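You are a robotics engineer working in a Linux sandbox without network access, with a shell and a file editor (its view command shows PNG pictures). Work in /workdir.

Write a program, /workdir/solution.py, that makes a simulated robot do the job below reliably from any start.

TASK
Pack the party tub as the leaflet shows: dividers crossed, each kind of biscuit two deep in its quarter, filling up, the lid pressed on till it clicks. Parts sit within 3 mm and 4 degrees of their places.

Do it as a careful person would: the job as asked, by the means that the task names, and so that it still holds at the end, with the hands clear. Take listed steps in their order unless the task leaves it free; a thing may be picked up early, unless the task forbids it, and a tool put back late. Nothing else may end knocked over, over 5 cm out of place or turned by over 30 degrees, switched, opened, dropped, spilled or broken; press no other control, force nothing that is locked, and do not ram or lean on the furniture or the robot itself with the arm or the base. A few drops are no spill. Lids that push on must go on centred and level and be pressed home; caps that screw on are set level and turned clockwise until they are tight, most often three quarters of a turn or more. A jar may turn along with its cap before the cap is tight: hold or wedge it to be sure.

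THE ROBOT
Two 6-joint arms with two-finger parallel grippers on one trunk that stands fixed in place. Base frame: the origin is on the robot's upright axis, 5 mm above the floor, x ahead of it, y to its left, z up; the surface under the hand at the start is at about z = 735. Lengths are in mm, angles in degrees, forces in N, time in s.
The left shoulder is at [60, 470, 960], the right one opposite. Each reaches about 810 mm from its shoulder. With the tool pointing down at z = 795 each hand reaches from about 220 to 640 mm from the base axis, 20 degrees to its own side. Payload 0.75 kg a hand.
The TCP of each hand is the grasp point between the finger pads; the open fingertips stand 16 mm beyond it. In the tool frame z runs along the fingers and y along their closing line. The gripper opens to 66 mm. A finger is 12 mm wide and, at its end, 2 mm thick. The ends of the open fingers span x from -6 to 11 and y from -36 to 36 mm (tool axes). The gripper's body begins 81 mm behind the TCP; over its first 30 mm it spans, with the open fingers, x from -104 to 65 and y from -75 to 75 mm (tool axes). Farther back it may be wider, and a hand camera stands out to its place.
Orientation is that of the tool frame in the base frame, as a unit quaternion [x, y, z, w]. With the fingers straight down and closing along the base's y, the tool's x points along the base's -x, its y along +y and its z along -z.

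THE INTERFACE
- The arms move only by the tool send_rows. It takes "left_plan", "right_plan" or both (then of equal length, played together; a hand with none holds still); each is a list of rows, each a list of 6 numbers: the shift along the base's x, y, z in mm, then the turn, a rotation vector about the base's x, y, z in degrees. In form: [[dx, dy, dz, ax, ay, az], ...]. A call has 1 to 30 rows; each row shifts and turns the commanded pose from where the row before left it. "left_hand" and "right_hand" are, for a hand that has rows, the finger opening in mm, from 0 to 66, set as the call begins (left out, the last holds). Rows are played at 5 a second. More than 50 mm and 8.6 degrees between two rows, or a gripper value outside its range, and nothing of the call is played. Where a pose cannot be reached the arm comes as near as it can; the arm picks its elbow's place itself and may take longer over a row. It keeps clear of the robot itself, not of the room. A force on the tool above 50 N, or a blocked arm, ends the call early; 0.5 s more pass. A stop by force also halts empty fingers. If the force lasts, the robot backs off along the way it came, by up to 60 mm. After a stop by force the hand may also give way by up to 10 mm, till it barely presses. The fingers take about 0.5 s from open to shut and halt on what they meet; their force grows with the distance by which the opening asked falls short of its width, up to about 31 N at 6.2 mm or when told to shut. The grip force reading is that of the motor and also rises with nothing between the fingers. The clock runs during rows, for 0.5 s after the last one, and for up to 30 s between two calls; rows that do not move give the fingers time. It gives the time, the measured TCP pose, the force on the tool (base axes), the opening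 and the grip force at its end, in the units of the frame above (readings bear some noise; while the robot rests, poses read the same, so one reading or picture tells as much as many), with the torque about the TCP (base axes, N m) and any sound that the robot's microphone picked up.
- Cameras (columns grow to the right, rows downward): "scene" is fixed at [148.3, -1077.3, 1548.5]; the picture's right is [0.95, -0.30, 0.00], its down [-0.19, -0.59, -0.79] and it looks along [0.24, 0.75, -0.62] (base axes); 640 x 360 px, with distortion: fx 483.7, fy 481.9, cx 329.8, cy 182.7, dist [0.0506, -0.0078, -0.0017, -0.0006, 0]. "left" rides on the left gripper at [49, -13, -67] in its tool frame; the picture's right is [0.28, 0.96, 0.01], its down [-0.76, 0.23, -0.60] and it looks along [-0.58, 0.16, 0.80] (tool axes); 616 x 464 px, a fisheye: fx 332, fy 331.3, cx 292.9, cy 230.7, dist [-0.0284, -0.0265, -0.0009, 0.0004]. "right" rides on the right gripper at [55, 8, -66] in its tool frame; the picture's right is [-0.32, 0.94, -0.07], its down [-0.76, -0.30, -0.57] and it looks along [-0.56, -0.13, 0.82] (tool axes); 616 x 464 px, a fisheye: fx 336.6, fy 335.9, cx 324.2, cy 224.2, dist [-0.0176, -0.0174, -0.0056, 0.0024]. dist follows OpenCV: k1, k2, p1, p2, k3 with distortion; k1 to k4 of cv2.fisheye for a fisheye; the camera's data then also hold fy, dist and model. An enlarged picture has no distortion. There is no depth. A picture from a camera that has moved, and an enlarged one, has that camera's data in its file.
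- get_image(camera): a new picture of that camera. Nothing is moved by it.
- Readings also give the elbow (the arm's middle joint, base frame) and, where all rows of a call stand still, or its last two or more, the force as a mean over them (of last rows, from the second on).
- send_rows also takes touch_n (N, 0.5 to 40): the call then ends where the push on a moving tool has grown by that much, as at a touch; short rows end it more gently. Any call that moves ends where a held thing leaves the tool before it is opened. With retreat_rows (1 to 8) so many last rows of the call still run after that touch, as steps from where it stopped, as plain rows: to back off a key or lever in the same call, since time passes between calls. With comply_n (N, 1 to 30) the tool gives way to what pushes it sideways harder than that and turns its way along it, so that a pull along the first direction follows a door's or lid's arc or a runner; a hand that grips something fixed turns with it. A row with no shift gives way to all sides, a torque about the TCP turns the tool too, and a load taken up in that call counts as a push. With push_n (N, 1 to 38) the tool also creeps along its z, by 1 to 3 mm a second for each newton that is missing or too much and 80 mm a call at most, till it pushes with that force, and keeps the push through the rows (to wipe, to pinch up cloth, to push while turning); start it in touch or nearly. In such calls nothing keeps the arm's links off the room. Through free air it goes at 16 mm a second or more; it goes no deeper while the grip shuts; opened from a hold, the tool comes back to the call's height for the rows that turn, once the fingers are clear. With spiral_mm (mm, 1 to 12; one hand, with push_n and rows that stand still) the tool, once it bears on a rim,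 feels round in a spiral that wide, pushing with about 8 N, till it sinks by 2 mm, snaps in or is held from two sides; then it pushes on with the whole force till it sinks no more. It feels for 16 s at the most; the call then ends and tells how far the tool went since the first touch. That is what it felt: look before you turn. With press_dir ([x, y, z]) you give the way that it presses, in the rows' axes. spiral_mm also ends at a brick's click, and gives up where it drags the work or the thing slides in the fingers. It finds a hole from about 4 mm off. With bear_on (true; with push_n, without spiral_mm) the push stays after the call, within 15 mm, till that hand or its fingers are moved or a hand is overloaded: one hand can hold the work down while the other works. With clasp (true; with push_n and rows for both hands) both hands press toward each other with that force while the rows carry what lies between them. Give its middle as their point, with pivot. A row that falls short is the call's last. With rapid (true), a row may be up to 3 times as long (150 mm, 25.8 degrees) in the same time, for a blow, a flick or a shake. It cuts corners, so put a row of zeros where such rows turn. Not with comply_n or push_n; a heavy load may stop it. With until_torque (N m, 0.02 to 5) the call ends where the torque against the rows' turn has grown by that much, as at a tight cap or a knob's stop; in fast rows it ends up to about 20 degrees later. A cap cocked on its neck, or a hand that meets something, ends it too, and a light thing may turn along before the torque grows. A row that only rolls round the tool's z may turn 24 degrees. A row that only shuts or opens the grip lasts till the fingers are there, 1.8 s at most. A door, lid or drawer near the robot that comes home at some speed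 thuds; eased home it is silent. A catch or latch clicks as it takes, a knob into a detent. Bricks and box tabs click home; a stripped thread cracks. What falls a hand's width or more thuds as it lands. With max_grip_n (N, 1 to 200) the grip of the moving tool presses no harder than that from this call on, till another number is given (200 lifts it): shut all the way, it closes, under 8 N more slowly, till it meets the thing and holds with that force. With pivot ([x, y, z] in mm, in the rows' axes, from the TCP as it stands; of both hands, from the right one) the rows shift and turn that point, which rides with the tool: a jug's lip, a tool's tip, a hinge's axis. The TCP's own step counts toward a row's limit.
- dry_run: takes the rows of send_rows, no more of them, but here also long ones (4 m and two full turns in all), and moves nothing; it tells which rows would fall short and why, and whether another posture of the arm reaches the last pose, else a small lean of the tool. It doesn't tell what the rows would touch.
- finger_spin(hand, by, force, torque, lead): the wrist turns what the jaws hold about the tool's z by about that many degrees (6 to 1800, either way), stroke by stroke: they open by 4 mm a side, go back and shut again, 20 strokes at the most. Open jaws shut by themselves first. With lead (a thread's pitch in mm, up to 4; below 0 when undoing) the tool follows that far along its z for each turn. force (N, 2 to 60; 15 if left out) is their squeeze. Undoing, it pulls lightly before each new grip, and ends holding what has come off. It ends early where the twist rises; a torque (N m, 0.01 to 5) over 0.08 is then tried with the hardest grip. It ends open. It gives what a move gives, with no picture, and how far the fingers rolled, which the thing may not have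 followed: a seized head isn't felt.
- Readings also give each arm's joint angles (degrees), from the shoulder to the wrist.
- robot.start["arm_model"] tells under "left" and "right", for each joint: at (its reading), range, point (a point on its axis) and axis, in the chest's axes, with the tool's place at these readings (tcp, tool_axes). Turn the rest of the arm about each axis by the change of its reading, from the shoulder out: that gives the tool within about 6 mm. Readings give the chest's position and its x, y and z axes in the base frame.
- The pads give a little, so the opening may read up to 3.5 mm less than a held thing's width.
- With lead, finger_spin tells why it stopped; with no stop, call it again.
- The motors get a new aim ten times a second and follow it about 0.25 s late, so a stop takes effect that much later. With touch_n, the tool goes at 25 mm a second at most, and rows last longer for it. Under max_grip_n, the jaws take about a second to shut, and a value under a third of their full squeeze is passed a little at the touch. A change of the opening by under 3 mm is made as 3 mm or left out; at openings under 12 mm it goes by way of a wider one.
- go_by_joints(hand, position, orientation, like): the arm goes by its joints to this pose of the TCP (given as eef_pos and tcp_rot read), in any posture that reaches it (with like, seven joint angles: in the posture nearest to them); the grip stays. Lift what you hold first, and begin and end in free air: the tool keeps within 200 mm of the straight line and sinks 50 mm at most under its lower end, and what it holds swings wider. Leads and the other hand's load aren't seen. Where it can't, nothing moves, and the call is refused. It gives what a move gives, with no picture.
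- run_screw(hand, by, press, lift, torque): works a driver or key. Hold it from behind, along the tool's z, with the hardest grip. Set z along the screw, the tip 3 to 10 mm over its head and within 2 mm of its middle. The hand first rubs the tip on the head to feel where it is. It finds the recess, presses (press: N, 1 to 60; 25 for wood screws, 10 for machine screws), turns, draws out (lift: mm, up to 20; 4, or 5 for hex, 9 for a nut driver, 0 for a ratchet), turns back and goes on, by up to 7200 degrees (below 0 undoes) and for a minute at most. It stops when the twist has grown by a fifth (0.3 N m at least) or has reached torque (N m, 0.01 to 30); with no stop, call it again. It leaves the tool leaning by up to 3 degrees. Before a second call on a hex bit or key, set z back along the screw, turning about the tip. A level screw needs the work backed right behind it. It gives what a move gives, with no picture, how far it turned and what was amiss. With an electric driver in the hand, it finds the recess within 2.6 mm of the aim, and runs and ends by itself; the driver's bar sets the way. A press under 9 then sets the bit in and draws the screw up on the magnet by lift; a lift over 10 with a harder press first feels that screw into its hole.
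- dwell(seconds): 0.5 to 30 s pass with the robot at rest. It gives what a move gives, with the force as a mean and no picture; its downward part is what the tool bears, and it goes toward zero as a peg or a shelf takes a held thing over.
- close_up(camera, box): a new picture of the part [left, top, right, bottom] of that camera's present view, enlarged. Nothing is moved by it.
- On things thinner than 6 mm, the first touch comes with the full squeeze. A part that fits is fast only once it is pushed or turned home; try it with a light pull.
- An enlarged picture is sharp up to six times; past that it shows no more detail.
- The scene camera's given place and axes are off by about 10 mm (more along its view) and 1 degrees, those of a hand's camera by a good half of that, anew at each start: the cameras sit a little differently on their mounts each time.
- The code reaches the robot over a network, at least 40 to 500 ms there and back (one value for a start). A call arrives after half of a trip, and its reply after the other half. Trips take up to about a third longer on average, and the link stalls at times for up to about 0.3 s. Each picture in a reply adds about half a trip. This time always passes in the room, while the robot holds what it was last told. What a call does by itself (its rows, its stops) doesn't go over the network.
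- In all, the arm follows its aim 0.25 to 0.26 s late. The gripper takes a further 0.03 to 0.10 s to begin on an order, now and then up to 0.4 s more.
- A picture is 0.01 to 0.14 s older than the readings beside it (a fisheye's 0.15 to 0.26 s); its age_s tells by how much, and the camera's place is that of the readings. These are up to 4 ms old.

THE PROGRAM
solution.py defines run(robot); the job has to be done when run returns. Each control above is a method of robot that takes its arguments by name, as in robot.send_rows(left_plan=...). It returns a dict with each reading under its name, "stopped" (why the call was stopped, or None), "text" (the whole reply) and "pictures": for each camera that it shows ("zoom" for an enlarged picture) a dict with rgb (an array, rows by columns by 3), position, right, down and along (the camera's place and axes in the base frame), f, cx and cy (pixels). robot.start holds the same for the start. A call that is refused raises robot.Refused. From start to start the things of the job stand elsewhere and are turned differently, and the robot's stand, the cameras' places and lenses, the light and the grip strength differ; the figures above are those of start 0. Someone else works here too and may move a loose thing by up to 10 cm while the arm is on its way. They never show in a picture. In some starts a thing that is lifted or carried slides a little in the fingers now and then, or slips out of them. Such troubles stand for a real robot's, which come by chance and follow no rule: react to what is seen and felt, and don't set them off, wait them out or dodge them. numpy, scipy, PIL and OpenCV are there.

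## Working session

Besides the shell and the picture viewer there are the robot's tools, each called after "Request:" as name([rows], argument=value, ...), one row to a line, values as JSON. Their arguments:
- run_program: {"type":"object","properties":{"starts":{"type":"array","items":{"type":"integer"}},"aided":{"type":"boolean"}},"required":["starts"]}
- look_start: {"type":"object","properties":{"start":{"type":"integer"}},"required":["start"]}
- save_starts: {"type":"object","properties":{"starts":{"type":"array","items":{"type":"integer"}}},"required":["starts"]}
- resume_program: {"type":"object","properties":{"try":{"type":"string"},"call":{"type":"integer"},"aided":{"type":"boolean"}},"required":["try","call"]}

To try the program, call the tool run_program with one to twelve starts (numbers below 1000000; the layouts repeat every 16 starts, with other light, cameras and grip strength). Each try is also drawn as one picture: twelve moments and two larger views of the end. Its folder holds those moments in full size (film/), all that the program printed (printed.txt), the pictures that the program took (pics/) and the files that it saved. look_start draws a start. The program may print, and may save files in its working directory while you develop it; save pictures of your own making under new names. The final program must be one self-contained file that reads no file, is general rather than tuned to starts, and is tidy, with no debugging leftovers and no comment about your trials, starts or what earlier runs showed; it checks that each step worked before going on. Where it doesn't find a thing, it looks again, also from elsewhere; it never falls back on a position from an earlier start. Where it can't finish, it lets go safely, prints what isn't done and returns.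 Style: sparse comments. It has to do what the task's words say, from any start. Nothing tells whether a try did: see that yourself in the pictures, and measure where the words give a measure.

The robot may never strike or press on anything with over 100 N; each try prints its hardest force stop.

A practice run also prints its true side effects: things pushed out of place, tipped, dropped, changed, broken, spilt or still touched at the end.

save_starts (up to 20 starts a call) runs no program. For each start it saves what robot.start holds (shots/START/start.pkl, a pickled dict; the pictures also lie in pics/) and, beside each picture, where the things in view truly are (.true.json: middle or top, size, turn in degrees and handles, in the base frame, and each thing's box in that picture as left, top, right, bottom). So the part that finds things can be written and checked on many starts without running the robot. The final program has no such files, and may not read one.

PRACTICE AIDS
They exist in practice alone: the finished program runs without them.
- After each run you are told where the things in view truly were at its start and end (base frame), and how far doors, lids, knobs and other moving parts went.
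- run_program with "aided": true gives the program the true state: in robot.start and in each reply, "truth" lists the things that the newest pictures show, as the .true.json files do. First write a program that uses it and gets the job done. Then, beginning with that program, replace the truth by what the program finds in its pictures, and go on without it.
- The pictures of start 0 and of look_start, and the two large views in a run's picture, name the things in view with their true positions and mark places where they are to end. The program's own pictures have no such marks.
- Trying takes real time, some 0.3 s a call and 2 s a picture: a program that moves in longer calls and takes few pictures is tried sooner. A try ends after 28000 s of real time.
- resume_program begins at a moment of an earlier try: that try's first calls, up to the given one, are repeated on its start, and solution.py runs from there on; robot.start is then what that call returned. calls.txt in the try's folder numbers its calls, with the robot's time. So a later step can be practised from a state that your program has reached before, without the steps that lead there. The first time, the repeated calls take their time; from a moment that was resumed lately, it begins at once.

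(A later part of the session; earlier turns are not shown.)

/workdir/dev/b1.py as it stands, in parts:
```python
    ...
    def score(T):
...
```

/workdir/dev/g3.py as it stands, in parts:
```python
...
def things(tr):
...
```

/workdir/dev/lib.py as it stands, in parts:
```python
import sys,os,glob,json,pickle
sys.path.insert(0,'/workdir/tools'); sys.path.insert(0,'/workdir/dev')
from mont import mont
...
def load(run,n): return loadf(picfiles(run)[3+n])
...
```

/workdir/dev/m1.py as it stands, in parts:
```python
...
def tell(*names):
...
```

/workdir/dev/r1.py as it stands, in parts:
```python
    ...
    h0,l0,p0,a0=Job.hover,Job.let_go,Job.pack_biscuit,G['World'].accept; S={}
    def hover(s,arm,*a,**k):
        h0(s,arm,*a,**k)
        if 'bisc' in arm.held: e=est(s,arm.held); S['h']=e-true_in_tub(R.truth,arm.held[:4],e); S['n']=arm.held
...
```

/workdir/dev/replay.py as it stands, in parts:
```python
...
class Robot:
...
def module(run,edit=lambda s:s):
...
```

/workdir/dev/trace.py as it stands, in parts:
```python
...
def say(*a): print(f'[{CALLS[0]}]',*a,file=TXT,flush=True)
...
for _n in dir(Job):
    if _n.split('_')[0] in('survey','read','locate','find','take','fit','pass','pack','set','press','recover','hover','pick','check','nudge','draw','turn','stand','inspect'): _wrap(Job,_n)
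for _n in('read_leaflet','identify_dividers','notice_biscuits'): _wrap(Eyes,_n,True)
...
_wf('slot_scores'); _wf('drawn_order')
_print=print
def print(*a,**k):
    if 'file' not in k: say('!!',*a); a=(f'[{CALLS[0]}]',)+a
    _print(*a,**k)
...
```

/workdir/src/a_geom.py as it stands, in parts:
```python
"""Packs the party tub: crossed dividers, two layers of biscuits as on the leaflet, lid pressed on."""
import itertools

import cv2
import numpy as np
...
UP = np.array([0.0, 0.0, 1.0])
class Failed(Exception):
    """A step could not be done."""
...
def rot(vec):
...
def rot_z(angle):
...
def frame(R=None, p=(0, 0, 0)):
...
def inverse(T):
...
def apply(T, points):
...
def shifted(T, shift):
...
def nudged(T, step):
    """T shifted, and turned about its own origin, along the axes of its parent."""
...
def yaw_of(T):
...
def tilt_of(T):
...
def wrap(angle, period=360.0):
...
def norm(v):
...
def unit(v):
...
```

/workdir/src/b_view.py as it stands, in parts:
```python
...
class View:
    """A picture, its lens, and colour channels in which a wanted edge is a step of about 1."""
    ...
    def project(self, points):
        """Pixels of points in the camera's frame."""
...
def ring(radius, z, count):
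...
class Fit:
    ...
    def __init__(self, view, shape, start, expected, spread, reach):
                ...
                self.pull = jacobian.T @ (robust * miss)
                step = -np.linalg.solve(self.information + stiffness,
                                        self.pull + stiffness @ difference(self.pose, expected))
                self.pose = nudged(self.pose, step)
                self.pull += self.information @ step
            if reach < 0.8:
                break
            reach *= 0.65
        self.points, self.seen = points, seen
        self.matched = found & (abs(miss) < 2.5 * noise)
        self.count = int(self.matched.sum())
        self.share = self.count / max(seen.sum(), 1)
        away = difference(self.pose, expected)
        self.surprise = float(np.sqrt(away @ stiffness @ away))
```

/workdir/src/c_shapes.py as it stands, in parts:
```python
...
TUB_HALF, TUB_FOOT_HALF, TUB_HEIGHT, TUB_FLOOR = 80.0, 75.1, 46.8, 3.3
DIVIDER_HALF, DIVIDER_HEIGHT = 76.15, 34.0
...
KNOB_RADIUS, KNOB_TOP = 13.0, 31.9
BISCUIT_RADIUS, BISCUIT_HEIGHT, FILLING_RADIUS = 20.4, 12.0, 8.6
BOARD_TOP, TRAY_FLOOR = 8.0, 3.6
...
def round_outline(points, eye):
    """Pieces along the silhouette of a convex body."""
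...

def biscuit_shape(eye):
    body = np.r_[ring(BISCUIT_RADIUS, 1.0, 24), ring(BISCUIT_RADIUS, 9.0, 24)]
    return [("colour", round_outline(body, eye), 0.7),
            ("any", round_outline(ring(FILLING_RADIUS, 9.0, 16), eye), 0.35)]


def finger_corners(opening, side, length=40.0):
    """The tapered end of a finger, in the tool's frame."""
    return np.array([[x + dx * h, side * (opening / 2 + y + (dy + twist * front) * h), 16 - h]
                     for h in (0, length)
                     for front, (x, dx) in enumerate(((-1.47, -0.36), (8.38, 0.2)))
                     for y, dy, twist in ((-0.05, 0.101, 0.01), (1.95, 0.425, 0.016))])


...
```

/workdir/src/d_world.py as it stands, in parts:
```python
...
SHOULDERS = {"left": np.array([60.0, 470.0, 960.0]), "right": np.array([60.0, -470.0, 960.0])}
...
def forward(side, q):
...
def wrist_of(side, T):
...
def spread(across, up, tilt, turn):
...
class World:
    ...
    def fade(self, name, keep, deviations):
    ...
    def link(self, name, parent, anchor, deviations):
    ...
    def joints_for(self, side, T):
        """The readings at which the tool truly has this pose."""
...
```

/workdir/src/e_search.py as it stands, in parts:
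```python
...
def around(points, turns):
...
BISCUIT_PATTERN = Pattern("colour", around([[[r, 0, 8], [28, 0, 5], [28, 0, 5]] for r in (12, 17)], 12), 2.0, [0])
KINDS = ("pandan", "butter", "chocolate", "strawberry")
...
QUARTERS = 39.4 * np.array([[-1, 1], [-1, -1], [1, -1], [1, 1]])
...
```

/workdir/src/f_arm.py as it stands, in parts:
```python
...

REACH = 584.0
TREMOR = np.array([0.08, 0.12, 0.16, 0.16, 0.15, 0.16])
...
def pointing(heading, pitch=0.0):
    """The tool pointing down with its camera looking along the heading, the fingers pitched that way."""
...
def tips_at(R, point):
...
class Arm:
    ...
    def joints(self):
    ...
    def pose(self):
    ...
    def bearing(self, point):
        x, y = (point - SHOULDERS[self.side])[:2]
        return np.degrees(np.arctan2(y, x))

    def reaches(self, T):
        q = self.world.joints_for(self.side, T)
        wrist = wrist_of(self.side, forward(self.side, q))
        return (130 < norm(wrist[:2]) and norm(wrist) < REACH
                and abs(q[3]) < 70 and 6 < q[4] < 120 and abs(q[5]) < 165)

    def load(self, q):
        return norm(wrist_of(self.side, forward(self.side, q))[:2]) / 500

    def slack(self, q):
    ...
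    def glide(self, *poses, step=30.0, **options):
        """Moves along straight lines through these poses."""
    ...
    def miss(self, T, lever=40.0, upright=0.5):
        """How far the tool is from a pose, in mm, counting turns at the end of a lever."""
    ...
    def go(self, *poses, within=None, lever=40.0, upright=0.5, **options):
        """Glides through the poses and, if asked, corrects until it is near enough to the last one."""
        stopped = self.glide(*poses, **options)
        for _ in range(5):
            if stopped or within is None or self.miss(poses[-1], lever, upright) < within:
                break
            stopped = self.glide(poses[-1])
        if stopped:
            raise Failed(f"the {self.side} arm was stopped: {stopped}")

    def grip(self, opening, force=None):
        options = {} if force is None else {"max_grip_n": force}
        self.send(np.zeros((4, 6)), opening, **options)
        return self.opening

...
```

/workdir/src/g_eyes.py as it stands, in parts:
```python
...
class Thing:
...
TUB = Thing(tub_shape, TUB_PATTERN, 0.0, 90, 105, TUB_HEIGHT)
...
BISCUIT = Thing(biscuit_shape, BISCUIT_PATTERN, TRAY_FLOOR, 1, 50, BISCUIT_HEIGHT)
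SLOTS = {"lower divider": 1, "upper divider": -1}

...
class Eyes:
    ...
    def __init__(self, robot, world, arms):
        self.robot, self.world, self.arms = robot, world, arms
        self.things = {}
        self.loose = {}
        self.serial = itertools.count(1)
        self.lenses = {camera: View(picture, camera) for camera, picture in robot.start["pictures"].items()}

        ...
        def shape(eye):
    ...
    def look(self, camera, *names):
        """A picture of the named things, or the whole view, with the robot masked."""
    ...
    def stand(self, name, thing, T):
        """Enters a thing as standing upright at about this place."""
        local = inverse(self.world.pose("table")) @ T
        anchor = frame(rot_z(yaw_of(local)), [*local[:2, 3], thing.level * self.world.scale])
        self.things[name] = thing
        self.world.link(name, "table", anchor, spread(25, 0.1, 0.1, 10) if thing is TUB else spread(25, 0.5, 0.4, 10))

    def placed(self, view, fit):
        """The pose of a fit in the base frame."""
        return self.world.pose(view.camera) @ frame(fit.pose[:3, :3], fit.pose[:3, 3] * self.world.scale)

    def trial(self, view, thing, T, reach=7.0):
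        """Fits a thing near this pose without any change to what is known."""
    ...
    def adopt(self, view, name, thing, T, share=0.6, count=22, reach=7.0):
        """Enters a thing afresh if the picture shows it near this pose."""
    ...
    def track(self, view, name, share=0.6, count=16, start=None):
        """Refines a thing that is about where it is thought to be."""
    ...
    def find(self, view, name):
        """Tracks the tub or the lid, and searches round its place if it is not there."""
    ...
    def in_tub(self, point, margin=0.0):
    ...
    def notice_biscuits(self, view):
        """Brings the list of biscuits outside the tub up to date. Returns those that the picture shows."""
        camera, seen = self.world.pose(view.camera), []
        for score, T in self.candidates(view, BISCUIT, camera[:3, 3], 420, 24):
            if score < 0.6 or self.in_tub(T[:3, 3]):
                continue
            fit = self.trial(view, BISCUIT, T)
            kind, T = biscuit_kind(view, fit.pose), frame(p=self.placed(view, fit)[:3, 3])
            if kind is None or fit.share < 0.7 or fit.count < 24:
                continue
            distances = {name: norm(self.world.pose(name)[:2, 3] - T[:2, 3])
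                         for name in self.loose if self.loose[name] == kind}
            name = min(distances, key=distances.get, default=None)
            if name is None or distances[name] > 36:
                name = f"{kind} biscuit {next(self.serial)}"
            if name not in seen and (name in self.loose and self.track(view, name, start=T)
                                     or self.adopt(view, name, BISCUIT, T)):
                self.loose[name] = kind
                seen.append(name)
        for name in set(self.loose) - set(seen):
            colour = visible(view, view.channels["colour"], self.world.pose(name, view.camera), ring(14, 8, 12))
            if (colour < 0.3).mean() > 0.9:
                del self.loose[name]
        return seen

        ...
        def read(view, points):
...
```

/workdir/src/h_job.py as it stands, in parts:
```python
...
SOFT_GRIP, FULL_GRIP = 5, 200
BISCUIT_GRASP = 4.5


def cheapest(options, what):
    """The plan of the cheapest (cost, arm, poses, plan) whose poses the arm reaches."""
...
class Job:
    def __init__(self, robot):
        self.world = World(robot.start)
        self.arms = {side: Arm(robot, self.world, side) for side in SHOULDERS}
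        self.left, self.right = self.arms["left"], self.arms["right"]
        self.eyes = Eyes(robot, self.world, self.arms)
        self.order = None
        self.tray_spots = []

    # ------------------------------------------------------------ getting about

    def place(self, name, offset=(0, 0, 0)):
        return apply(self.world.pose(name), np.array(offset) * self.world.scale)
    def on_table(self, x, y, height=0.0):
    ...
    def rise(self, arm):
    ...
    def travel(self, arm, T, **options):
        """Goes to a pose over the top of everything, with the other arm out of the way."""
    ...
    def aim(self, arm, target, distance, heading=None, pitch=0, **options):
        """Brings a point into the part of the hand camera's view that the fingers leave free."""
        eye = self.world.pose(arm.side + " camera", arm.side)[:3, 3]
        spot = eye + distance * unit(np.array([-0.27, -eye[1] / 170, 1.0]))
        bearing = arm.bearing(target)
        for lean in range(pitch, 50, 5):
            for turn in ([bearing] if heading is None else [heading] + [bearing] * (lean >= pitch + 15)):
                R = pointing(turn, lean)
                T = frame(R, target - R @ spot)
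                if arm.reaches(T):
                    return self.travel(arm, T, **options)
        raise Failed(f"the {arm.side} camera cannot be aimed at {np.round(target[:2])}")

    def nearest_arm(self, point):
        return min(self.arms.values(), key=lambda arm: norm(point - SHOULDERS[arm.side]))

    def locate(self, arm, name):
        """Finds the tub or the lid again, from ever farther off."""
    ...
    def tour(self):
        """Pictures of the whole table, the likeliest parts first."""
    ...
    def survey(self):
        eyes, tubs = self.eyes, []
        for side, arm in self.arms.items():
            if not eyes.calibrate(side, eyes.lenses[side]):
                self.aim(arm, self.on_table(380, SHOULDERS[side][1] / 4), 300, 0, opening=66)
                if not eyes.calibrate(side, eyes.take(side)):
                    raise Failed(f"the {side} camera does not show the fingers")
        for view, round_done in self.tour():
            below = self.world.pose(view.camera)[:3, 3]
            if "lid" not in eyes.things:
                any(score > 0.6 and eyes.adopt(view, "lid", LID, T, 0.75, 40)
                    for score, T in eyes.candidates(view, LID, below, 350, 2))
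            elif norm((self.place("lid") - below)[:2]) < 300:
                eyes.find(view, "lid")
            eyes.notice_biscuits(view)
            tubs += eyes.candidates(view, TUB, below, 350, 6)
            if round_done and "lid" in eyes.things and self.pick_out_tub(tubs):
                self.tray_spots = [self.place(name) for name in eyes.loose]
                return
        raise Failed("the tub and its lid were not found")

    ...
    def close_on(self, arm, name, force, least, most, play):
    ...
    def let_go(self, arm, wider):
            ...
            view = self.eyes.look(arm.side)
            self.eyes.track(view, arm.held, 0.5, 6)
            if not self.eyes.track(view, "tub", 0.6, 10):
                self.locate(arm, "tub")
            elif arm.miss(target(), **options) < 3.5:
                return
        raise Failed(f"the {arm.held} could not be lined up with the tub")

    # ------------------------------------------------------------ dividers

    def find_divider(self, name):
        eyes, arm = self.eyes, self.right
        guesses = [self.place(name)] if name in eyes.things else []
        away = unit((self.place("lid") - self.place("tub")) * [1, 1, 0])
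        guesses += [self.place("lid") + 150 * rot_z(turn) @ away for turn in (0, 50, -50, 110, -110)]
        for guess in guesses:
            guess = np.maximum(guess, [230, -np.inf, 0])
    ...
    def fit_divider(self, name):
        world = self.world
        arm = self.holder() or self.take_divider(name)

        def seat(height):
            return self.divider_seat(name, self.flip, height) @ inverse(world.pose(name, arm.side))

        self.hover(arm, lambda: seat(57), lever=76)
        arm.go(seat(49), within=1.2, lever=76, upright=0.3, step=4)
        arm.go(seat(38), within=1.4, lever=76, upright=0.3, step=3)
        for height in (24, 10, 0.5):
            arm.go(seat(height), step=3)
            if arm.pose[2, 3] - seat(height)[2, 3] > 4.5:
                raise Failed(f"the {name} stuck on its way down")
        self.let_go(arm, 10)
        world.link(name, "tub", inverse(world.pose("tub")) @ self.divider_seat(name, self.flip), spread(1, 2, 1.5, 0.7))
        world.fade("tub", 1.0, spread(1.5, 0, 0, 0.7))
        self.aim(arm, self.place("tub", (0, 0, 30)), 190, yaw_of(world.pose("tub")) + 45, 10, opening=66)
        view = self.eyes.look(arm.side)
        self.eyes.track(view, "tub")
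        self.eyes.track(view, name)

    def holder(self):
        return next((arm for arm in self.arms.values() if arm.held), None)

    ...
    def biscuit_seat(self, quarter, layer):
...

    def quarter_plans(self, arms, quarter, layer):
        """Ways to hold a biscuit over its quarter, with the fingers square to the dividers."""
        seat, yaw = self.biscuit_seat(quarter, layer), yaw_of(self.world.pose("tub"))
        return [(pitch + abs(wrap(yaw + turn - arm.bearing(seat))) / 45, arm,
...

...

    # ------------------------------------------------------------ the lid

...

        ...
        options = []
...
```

```bash
cd /workdir && cat > dev/cal1.py <<'E'
# collects matched edge pixels of accepted fits, with the truth
import sys; sys.path.insert(0,'/workdir/dev')
from replay import *
for run in sys.argv[1:]:
    G=module(run,lambda s:s.replace("self.points, self.seen = points, seen","self.points, self.seen = points, seen; self.px,self.nm,self.found=pixels,normals,found&(abs(miss)<5*noise)")); R=Robot(run); G['print']=lambda *a:None
    a0=G['World'].accept; data={}
    def acc(s,view,name,f):
        a0(s,view,name,f)
        if name in G['SHOULDERS']: return
        d=data.setdefault(R.n,dict(lens=(view.focal,view.centre,view.fisheye,view.dist),truth=R.L[R.n][2].get('truth'),fits=[],side=view.camera.split()[0],q=s.joints[view.camera.split()[0]]))
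        d['cam']=s.pose(view.camera); d['fits'].append((name,s.pose(name),f.points[f.found],f.px[f.found],f.nm[f.found],s.links[name][0])); d['k']=s.scale
    G['World'].accept=acc
    try: G['run'](R)
    except Out as e: print(e)
    pickle.dump((R.start['truth'],data),open(f'/tmp/cal_{run}.pkl','wb'))
E
cat > dev/cal2.py <<'E'
import sys; sys.path.insert(0,'/workdir/dev')
from lib import *
from scipy.optimize import least_squares
NAMES=['r_pand','r_butt','r_choc','r_stra','zlow','zhigh','rhigh','rf_pand','rf_butt','rf_choc','rf_stra','zf','px_body','px_fill','rim','foot','rimz','footz','px_tint','lid','pane','lidz','px_red']
I={n:i for i,n in enumerate(NAMES)}; PRI=np.array([.5 if n.startswith('px') else 1.0 for n in NAMES]); PRI[I['rimz']]=.3
for a in sys.argv[1:]:
    if a in I: PRI[I[a]]=1e-3
P=[]
for f in sorted(glob.glob('/tmp/cal_*.pkl')):
    T0,data=pickle.load(open(f,'rb')); sz={t['name']:t['size'][0] for t in T0}; k=(sz['party tub']/160+sz['tub lid']/161.8+sz['tub divider']/152.3)/3
    print(f[9:-4],f'k {k:.3f} est {list(data.values())[-1]["k"]:.3f};',end=' ')
    for n,d in data.items():
        v=View.__new__(View); v.focal,v.centre,v.fisheye,v.dist=d['lens']; X=[];D=[];B=[];U=[];N=[];W=[];offs=[]
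        for name,T,pts,px,nm,parent in d['fits']:
            kind='party tub' if name=='tub' else 'tub lid' if name=='lid' else name.split()[0]+' biscuit'
            c=[t for t in d['truth'] or [] if t['name']==kind]
            if not c or parent in SHOULDERS: continue
            t=min(c,key=lambda t:norm(np.array(t['centre'])-T[:3,3]-[0,0,6])); 
            if t['tilt']>1 or norm(np.array(t['centre'][:2])-T[:2,3])>25: continue
            h={'tub':TUB_HEIGHT,'lid':KNOB_TOP}.get(name,12)*k
            if 'bisc' in name and parent=='tub': t=max([u for u in c if norm(np.array(u['centre'][:2])-t['centre'][:2])<9],key=lambda u:u['centre'][2])
            yaw=yaw_of(T) if 'bisc' in name else yaw_of(T)+wrap(t['yaw']-yaw_of(T),90)
            TT=frame(rot_z(yaw),[*t['centre'][:2],(t['centre'][2]+sum(t['foot_top_z']))/3-h/2]); offs.append(TT[:3,3]-T[:3,3])
            dd=np.zeros((len(pts),3,len(NAMES))); b=np.zeros((len(pts),len(NAMES))); r=norm(pts[:,:2]); rad=np.c_[unit(pts[:,:2]),0*r]; m=abs(pts[:,:2]).max(1); ax=np.c_[np.sign(pts[:,:2])*(abs(pts[:,:2])>=m[:,None]),0*r]
            if 'bisc' in name:
                body=r>14; hi=np.clip((pts[:,2]-1)/8,0,1)
                dd[body,:,I['r_'+name[:4]]]=rad[body]; dd[~body,:,I['rf_'+name[:4]]]=rad[~body]; dd[:,2,I['zlow']]=body*(1-hi); dd[:,2,I['zhigh']]=body*hi; dd[:,:,I['rhigh']]=rad*(body*hi)[:,None]; dd[~body,2,I['zf']]=1; b[body,I['px_body']]=1; b[~body,I['px_fill']]=1
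            elif name=='tub':
                top=pts[:,2]>20; dd[top,:,I['rim']]=ax[top]; dd[~top,:,I['foot']]=ax[~top]; dd[top,2,I['rimz']]=1; dd[~top,2,I['footz']]=1; b[:,I['px_tint']]=1
            else:
                o=m>75; dd[o,:,I['lid']]=ax[o]; dd[~o,:,I['pane']]=ax[~o]; dd[:,2,I['lidz']]=1; b[:,I['px_red']]=1
            X.append(apply(TT,pts*k)); D.append(TT[:3,:3]@dd); B.append(b); U.append(px); N.append(nm); W.append(np.full(len(pts),len(X)))
        if len(X)>=3: P.append([v,shifted(d['cam'],np.mean(offs,0)),*map(np.concatenate,(X,D,B,U,N,W))])
print('\n',len(P),'pictures'); th=np.zeros(len(NAMES))
for it in range(7):
    H=np.diag(1/PRI**2); g=th/PRI**2; tot=[]
    for p in P:
        v,C,X,D,B,U,N,W=p
        res=lambda C,Y:((v.project(apply(inverse(C),Y))-U)*N).sum(1)
        for _ in range(2):
            Y=X+D@th; r0=res(C,Y); Gd=np.stack([(res(C,Y+.01*e)-r0)/.01 for e in np.eye(3)],1); Jc=np.stack([(res(nudged(C,.001*e),Y)-r0)/.001 for e in np.eye(6)],1)
            r=r0-B@th; Js=np.einsum('ni,nij->nj',Gd,D)-B; s=np.hypot(.35,.5*norm(Gd)); w=1/s**2/(1+(r/(2*s))**2*(it>1))
            Jo=np.concatenate([Gd*(W==o)[:,None] for o in np.unique(W)],1); J=np.c_[Jc,Jo]
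            A=J.T@(J*w[:,None])+np.diag(np.r_[np.full(6,1e-3),np.full(Jo.shape[1],1/.3**2)]); C=p[1]=nudged(C,-np.linalg.solve(A,J.T@(w*r))[:6])
        E=Js.T@(J*w[:,None]); H+=Js.T@(Js*w[:,None])-E@np.linalg.solve(A,E.T); g+=Js.T@(w*r)-E@np.linalg.solve(A,J.T@(w*r))
    if it>0: th-=np.linalg.solve(H,g)
print('  '.join(f'{n} {a:.2f}±{s:.2f}' for n,a,s in zip(NAMES,th,np.sqrt(np.diag(np.linalg.inv(H))))))
E
export OMP_NUM_THREADS=1 OPENBLAS_NUM_THREADS=1; (python3 dev/cal1.py 014_start0 014_start1 & python3 dev/cal1.py 014_start2 014_start3; wait); python3 dev/cal2.py;  python3 dev/cal2.py px_body px_fill px_tint px_red
```

```text
014_start0 k 0.953 est 0.961; 014_start1 k 1.044 est 1.056; 014_start2 k 1.000 est 1.005; 014_start3 k 0.928 est 0.934; 
 51 pictures
r_pand -0.10±0.04  r_butt 0.27±0.05  r_choc 0.39±0.04  r_stra 0.02±0.04  zlow 0.05±0.53  zhigh -0.40±0.53  rhigh -0.04±0.04  rf_pand 0.27±0.04  rf_butt 0.35±0.04  rf_choc 0.48±0.04  rf_stra 0.29±0.04  zf 0.51±0.53  px_body 0.13±0.04  px_fill 0.01±0.03  rim 0.00±1.00  foot 0.00±1.00  rimz 0.00±0.30  footz 0.00±1.00  px_tint 0.00±0.50  lid -0.30±0.19  pane 0.60±0.18  lidz -0.16±0.73  px_red 0.55±0.12
014_start0 k 0.953 est 0.961; 014_start1 k 1.044 est 1.056; 014_start2 k 1.000 est 1.005; 014_start3 k 0.928 est 0.934; 
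 51 pictures
r_pand 0.00±0.03  r_butt 0.39±0.04  r_choc 0.50±0.03  r_stra 0.13±0.03  zlow -0.00±0.53  zhigh -0.33±0.53  rhigh -0.04±0.04  rf_pand 0.28±0.02  rf_butt 0.36±0.03  rf_choc 0.49±0.02  rf_stra 0.30±0.02  zf 0.51±0.53  px_body 0.00±0.00  px_fill -0.00±0.00  rim 0.00±1.00  foot 0.00±1.00  rimz 0.00±0.30  footz 0.00±1.00  px_tint 0.00±0.00  lid 0.37±0.12  pane -0.04±0.10  lidz -0.18±0.73  px_red 0.00±0.00
```

```bash
cd /workdir
python3 - <<'E'
import re
def sub(f,a,b,n=1):
    s=open(f).read(); assert s.count(a)>=1,(f,a); open(f,'w').write(s.replace(a,b) if n==0 else s.replace(a,b,n))
def between(f,a,b,new):
    s=open(f).read(); i=s.index(a); j=s.index(b,i) if b else len(s); open(f,'w').write(s[:i]+new+s[j:])
open('tools/ed.py','w').write('''def sub(f,a,b,n=1):
    s=open(f).read(); assert s.count(a)>=1,(f,a); open(f,'w').write(s.replace(a,b) if n==0 else s.replace(a,b,n))
def between(f,a,b,new):
    s=open(f).read(); i=s.index(a); j=s.index(b,i+1) if b else len(s); open(f,'w').write(s[:i]+new+s[j:])
''')
f='src/c_shapes.py'
sub(f,"20.4, 12.0, 8.6","20.65, 12.0, 8.95")
between(f,"def biscuit_shape","def finger_corners",'''def biscuit_shape(eye, girth=1.0, channel="colour"):
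    body = np.r_[ring(BISCUIT_RADIUS * girth, 1.0, 24), ring(BISCUIT_RADIUS * girth, 8.8, 24)]
    return [(channel, round_outline(body, eye), 0.7),
            ("any", round_outline(ring(FILLING_RADIUS * girth, 9.5, 16), eye), 0.35)]


''')
f='src/f_arm.py'
between(f,"    def reaches","    def load",'''    def reaches(self, T):
        q = self.world.joints_for(self.side, T)
        T = forward(self.side, q)
        wrist, body = wrist_of(self.side, T), apply(T, [0, 0, -95])
        trunk = 216 + max(50 * abs(T[0, 1]), -36 * T[0, 0]) - 39 * (body[2] > 940)
        return (130 < norm(wrist[:2]) and norm(wrist) < REACH and (body[0] > trunk or abs(body[1]) > 350)
                and abs(q[3]) < 70 and 6 < q[4] < 120 and abs(q[5]) < 165)

''')
sub(f,"REACH = 584.0","REACH = 580.0")
between(f,"        stopped = self.glide(*poses","    def grip",'''        stopped = self.glide(*poses, **options)
        for attempt in range(10):
            if stopped:
                raise Failed(f"the {self.side} arm was stopped: {stopped}")
            if within is None or self.miss(poses[-1], lever, upright) < within + 0.04 * attempt ** 2:
                return
            stopped = self.glide(poses[-1])
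        raise Failed(f"the {self.side} arm did not get to its place")

''')
f='src/g_eyes.py'
sub(f,"SLOTS = {",'''BISCUITS = {kind: Thing(partial(biscuit_shape, girth=girth), BISCUIT_PATTERN, TRAY_FLOOR, 1, 50, BISCUIT_HEIGHT)
            for kind, girth in zip(KINDS, (0.99, 1.003, 1.014, 0.993))}
SLOTS = {''')
sub('src/a_geom.py',"import itertools\n","import itertools\nfrom functools import partial\n")
sub(f,"        self.loose = {}\n","        self.loose = {}\n        self.as_laid_out = True\n")
between(f,"        self.things[name] = thing\n","    def placed",'''        self.things[name] = thing
        if thing is TUB:
            play = spread(25, 0.1, 0.1, 10)
        else:
            play = spread(25, 0.5, 0.4, 10) if self.as_laid_out else spread(25, 4, 3, 10)
        self.world.link(name, "table", anchor, play)

''')
sub(f,"or self.adopt(view, name, BISCUIT, T)):","or self.adopt(view, name, BISCUITS[kind], T)):")
sub(f,"            if (colour < 0.3).mean() > 0.9:","            if (colour < 0.3).mean() > 0.9 and not self.in_tub(self.world.pose(name)[:3, 3]):")

f='src/h_job.py'
sub(f,"BISCUIT_GRASP = 4.5\n","BISCUIT_TOLERANCE = 2.2\n")
sub(f,"        self.tray_spots = []\n","        self.tray_spots = []\n        self.fitted = []\n        self.stacks = [[] for _ in QUARTERS]\n        self.lost = []\n")
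sub(f,"                self.tray_spots = [self.place(name) for name in eyes.loose]\n","                self.tray_spots = [self.place(name) for name in eyes.loose]\n                eyes.as_laid_out = False\n")
between(f,"        bearing = arm.bearing(target)\n","    def nearest_arm",'''        wanted, fuss = (arm.bearing(target), 0.04) if heading is None else (heading, 0.5)
        plans = []
        for lean, turn in itertools.product(range(pitch, 50, 5), range(-120, 121, 30)):
            R = pointing(wanted + turn, lean)
            T = frame(R, target - R @ spot)
            plans.append((lean + fuss * abs(turn), arm, [T], T))
        self.travel(arm, cheapest(plans, f"a view of {np.round(target[:2])}"), **options)

''')
between(f,"    def hover","    # ------------------------------------------------------------ dividers",'''    def contents(self):
        return self.fitted + [stack[-1] for stack in self.stacks if stack]

    def hover(self, arm, target, **options):
        """Holds a thing at a pose over the tub until a picture of both confirms it."""
        self.world.fade("tub", 1.0, spread(0.7, 0, 0, 0.3))
        for _ in range(5):
            self.travel(arm, target(), within=1.6, **options)
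            view = self.eyes.look(arm.side)
            self.eyes.track(view, arm.held, 0.5, 6)
            rim = arm.held != "lid" and self.eyes.track(view, "tub", 0.6, 10)
            if 2 * rim + sum(self.eyes.track(view, name, 0.65, 14) for name in self.contents()) < 2:
                self.locate(arm, "tub")
            elif arm.miss(target(), **options) < 3.5:
                return
        raise Failed(f"the {arm.held} could not be lined up with the tub")

    def look_into_tub(self, arm, towards=(0, 0)):
        """Measures the tub and its contents from above. Returns the parts that are about where they should be."""
        self.world.fade("tub", 1.0, spread(1.5, 0, 0, 0.7))
        for _ in range(2):
            self.aim(arm, self.place("tub", (*towards, 20)), 185, pitch=-10, opening=66)
            view = self.eyes.look(arm.side)
            if self.eyes.find(view, "tub"):
                return [name for name in self.contents() if self.eyes.track(view, name)]
            self.locate(arm, "tub")
        raise Failed("the tub cannot be made out")

    def room(self, T, opening):
        """The least gap between the fingers and the tub's walls or dividers, with the tool at this pose."""
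        k, local, gaps = self.world.scale, inverse(self.world.pose("tub")) @ T, [50.0]
        for side in (-1, 1):
            tip, root = apply(local, finger_corners(opening, side)).reshape(2, 4, 3)

            def below(z):
                return np.r_[tip, tip + (root - tip) * np.maximum((z - tip[:, 2:]) / (root - tip)[:, 2:], 0)]

            if tip[:, 2].min() < TUB_HEIGHT * k:
                points = below(TUB_HEIGHT * k)
                beyond = abs(points[:, :2]) - np.interp(points[:, 2:], [0, TUB_HEIGHT * k], [TUB_FOOT_HALF, TUB_HALF]) * k
                outside = beyond.min(0).max()
                inside = min(-beyond.max() - 2.5,
                             (below((TUB_FLOOR + DIVIDER_HEIGHT) * k)[:, :2] * np.sign(tip[:, :2].mean(0))).min() - 1.5)
                gaps.append(max(inside, outside))
        return min(gaps)

''')
between(f,'        world.fade("tub", 1.0, spread(1.5, 0, 0, 0.7))\n        self.aim(arm, self.place("tub", (0, 0, 30))',"    def holder",'''        self.fitted.append(name)
        self.look_into_tub(arm, (-25, -25))

''')
between(f,"    def quarter_plans","    # ------------------------------------------------------------ the lid",'''    def quarter_plan(self, arm, quarter, layer, normal=None):
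        """(pitch, turn) to hold a biscuit level in its quarter, the fingers square to the dividers, or None."""
        seat, yaw = self.biscuit_seat(quarter, layer), yaw_of(self.world.pose("tub"))
        plans = []
        for turn, pitch in itertools.product((-180, -90, 0, 90), range(-6, 22, 3)):
            R = pointing(yaw + turn, pitch)
            tilt = 0 if normal is None else np.degrees(np.arccos(min(R[2] @ normal, 1)))
            if tilt < 12 and all(arm.reaches(tips_at(R, seat + height * UP)) for height in (8, 66)):
                plans.append((abs(pitch) + tilt ** 2 / 10 + abs(wrap(yaw + turn - arm.bearing(seat))) / 45, pitch, turn))
        return min(plans)[1:] if plans else None

    def least_pitch(self, arm, point):
        bearing = arm.bearing(point)
        turns = (0, 90, -90, 120, -120) if point[0] < 280 else (0,)
        return next((pitch for pitch in range(0, 37, 3) for turn in turns
                     if arm.reaches(tips_at(pointing(bearing + turn, pitch), point))), np.inf)

    def choose_biscuit(self, kind, arm):
        def known():
            return [name for name in self.eyes.loose if self.eyes.loose[name] == kind]

        if not known():
            for view, _ in self.tour():
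                self.eyes.notice_biscuits(view)
                if known():
                    break
            else:
                raise Failed(f"no {kind} biscuit was found")
        return min(known(), key=lambda name: (not self.eyes.in_tub(self.place(name)),
                                              self.least_pitch(arm, self.place(name)),
                                              norm(self.place(name) - SHOULDERS[arm.side])))

    def biscuit_hold(self, arm, name, view, pitch):
        """How best to take a biscuit as it lies: the tool's turn, the tips' offset from its middle, the opening."""
        width = 2 * BISCUIT_RADIUS * self.world.scale
        middle, normal = self.place(name, BISCUIT_HEIGHT / 2 * UP), self.world.pose(name)[:3, 2]
        inside, near = self.eyes.in_tub(middle), self.eyes.in_tub(middle, 55)
        opening = width + (5 if inside else 11)
        pads = around([[x, width / 2 + y, 0] for x in (-8, -4, 0, 4, 8) for y in (4, 6, 8, 10, 13)], 2)
        options = []
        for heading in yaw_of(self.world.pose("tub")) + np.arange(0, 360, 15):
            cost = abs(wrap(heading - arm.bearing(middle))) / 45
            if not inside:
                cost += 60 * np.nan_to_num(self.eyes.clutter(view, middle + pads @ rot_z(heading).T), nan=0.3).mean()
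            for lean, roll, back in itertools.product(range(-24, 25, 6) if inside else range(-36, 37, 3),
                                                      (0, -5, 5)[:1 + 2 * inside], (0, -5, 5)[:1 + 2 * inside]):
                R = pointing(heading, lean) @ rot([roll, 0, 0])
                offset = back * rot_z(heading)[:, 0] + 1.5 * inside * UP
                T = tips_at(R, middle + offset)
                pinch = 12 * max(1.5 - self.room(T, opening), 0) if near else 0
                options.append((cost + pinch + abs(lean - pitch) + abs(back) + 100 * abs(R[:, 1] @ normal),
                                arm, [T, T @ frame(p=-24 * UP)], (R, offset, opening)))
        return cheapest(options, f"the {name}")

    def take_biscuit(self, arm, name, pitch):
        eyes, width = self.eyes, 2 * BISCUIT_RADIUS * self.world.scale
        inside, view = eyes.in_tub(self.place(name)), None
        if not inside:
            self.aim(arm, self.place(name, (0, 0, 8)), 180, opening=66)
            view = eyes.look(arm.side)
            if name not in eyes.notice_biscuits(view):
                eyes.loose.pop(name, None)
                raise Failed(f"the {name} has moved")
        R, offset, opening = self.biscuit_hold(arm, name, view, pitch)

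        def grasp(distance):
            return tips_at(R, self.place(name, BISCUIT_HEIGHT / 2 * UP) + offset - distance * R[:, 2])

        self.travel(arm, grasp(45 if inside else 24), within=2, opening=opening)
        view = eyes.look(arm.side)
        if not eyes.track(view, name):
            eyes.notice_biscuits(view)
            raise Failed(f"the {name} has moved")
        arm.go(grasp(11), within=1.3, step=6)
        arm.go(grasp(0), within=1.4, upright=0.8, step=4)
        self.close_on(arm, name, SOFT_GRIP, width - 7, width + 5, spread(1.5, 1, 2, 1))
        del eyes.loose[name]
        if inside:
            arm.go(arm.pose @ frame(p=-40 * UP), step=8)
        self.rise(arm)

    def free_spot(self, giver, taker):
        """A clear place on the tray or the table that both arms reach."""
        eyes = self.eyes
        self.aim(giver, self.on_table(360, 10), 330, opening=None)
        view = eyes.look(giver.side)
        eyes.notice_biscuits(view)
        tray = cv2.convexHull(np.float32(self.tray_spots)[:, :2].copy())
        patch = np.concatenate([ring(radius, 3, 2 * radius) for radius in range(4, 37, 3)])
        others = [self.place(other) for other in eyes.loose]
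        options = []
        for x, y in itertools.product(range(240, 480, 10), range(-120, 130, 10)):
            on_tray = cv2.pointPolygonTest(tray, (x, y), True) > -20
            spot = self.on_table(x, y, TRAY_FLOOR * on_tray)
            if eyes.in_tub(spot, 50) or any(norm(spot - other) < 56 for other in others):
                continue
            clutter = np.nan_to_num(eyes.clutter(view, spot + patch), nan=0.2).mean()
            if clutter < 0.25:
                there, back = self.least_pitch(giver, spot), self.least_pitch(taker, spot + [0, 0, 30])
                if back <= 12 and there <= 18:
                    cost = 200 * clutter + there + back + 10 * (not on_tray) + norm(spot - SHOULDERS[taker.side]) / 15
                    options.append((cost, giver, [], spot))
        return cheapest(options, "a free place between the arms")

    def set_down(self, giver, taker):
        """Sets the held biscuit down where the taker gets a good hold of it."""
        name, spot = giver.held, self.free_spot(giver, taker)
        normal = self.world.pose(name, giver.side)[:3, 2]

        def rest(R, height):
            middle = apply(self.world.pose(name, giver.side), BISCUIT_HEIGHT / 2 * UP)
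            depth = BISCUIT_HEIGHT / 2 * abs(R[2] @ normal) + BISCUIT_RADIUS * norm(R[:2] @ normal)
            return frame(R, spot + (depth + height) * UP - R @ middle)

        options = []
        for turn, lean in itertools.product(range(-120, 121, 30), range(-36, 37, 3)):
            R = pointing(giver.bearing(spot) + turn, lean)
            options.append((abs(turn) / 45 + abs(lean) / 10 - 300 * abs(R[2] @ normal), giver, [rest(R, 0), rest(R, 25)], R))
        R = cheapest(options, "the place between the arms")
        self.travel(giver, rest(R, 25), within=2.5)
        self.eyes.track(self.eyes.look(giver.side), name, 0.5, 10)
        giver.go(rest(R, 8), within=2, upright=1, step=8)
        giver.go(rest(R, 1.5), step=3)
        self.let_go(giver, 10)
        self.world.link(name, "table", frame(p=spot - self.on_table(0, 0)), spread(4, 2, 1, 1))
        self.eyes.loose[name] = name.split()[0]

    def fetch_biscuit(self, quarter, layer):
        """Gets a biscuit of the right kind into a hand that can seat it, by way of the other hand if need be."""
        plans = {arm: self.quarter_plan(arm, quarter, layer) for arm in self.arms.values()}
        pitches = {arm: plan[0] for arm, plan in plans.items() if plan}
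        if not pitches:
            raise Failed("the tub is out of reach")
        packer = min(pitches, key=lambda arm: (pitches[arm], arm is self.left))
        for _ in range(4):
            arm = self.holder()
            if arm is None:
                name = self.choose_biscuit(self.order[quarter], packer)
                needs = {arm: self.least_pitch(arm, self.place(name)) for arm in self.arms.values()}
                direct = [arm for arm in pitches if max(needs[arm] - 6, pitches[arm]) <= pitches[packer] + 3]
                arm = min(direct or needs, key=lambda arm: needs[arm] + pitches.get(arm, 0) * bool(direct))
                self.take_biscuit(arm, name, pitches[arm] if direct else 3)
            plan = self.quarter_plan(arm, quarter, layer, self.world.pose(arm.held, arm.side)[:3, 2])
            if plan and plan[0] <= pitches[packer] + 6:
                return arm, plan
            self.set_down(arm, packer)
        raise Failed("the biscuit could not be brought within reach")

    def pack_biscuit(self, quarter, layer):
        world = self.world
        arm, (pitch, turn) = self.fetch_biscuit(quarter, layer)
        name = arm.held

        def seat(height):
            R = pointing(yaw_of(world.pose("tub")) + turn, pitch)
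            middle = apply(world.pose(name, arm.side), BISCUIT_HEIGHT / 2 * UP)
            return frame(R, self.biscuit_seat(quarter, layer) + (height + BISCUIT_HEIGHT / 2) * UP - R @ middle)

        self.hover(arm, lambda: seat(58 - 12 * layer))
        wider = 4.5 + 2 * layer
        low = next((height for height in range(2, 9) if self.room(seat(height), arm.opening + wider) > 0.8), 9)
        arm.go(seat(low + 8), within=1.5, step=10)
        view = self.eyes.look(arm.side)
        for part in [name, "tub"] + self.contents():
            self.eyes.track(view, part, 0.65, 10)
        arm.go(seat(low), within=0.9, lever=20, upright=0.35, step=3)
        self.let_go(arm, wider)
        world.link(name, "tub", frame(p=np.r_[QUARTERS[quarter], TUB_FLOOR + layer * BISCUIT_HEIGHT] * world.scale),
                   spread(3, 0.5, 1, 1))
        self.stacks[quarter].append(name)
        seen = name in self.look_into_tub(arm, QUARTERS[quarter] / 2)
        error = norm((self.place(name) - self.biscuit_seat(quarter, layer))[:2])
        if not seen or error > BISCUIT_TOLERANCE:
            self.eyes.loose[self.stacks[quarter].pop()] = self.order[quarter]
            raise Failed(f"the {name} lies {error:.1f} mm from its place")

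''')
E
python3 - <<'E'
import sys; sys.path.insert(0,'/workdir/tools')
from ed import *
f='/workdir/dev/trace.py'
sub(f,"'turn','stand','inspect')","'turn','stand','inspect','free','look','round')")
sub(f,"_print=print",'''def tell():
    import sys; sys.path.insert(0,'/workdir/tools')
    T=TRUTH['now']
    tub=[t for t in T or [] if t['name']=='party tub']
    if not tub: return ''
    tub=tub[0]; k=tub['size'][0]/160; yaw=wrap(tub['yaw'],90); out=[]
    for t in T:
        p=(np.array(t['centre'])-tub['centre'])@rot_z(yaw); z=t['foot_top_z'][0]-tub['foot_top_z'][0]
        if abs(p[:2]).max()<90 and t['name'].endswith(' biscuit'): out.append(f"{t['name'][:2]} z{z:.0f} {p[:2]-np.sign(p[:2])*39.4*k} t{t['tilt']}")
    return '; '.join(out)
_l0=Job.look_into_tub
def _l(s,*a,**k):
    r=_l0(s,*a,**k); say('   TUB est','; '.join(f"{st[-1][:2]} {s.world.pose(st[-1],'tub')[:2,3]-q*s.world.scale}{'' if st[-1] in r else '?'}" for st,q in zip(s.stacks,QUARTERS) if st),'| true',tell()); return r
Job.look_into_tub=_l
_c0=Job.close_on
def _c(s,arm,name,*a):
    say('   close_on',name,'tips in thing',apply(inverse(s.world.pose(name)),arm.tips),f'pitch {180-tilt_of(arm.pose):.0f}'); _c0(s,arm,name,*a)
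Job.close_on=_c
_print=print''')
sub(f,"    import sys; sys.path.insert(0,'/workdir/tools')\n","")
sub(f,"a=(f'[{CALLS[0]}]',)+a","a=(f'[{CALLS[0]}]',)+tuple(str(x).replace('; the commanded pose is now the measured one','').replace('pack quarter ','q')[:130] for x in a)")
E
tools/build.sh dev/trace.py
```

```text
1689 solution.py
```

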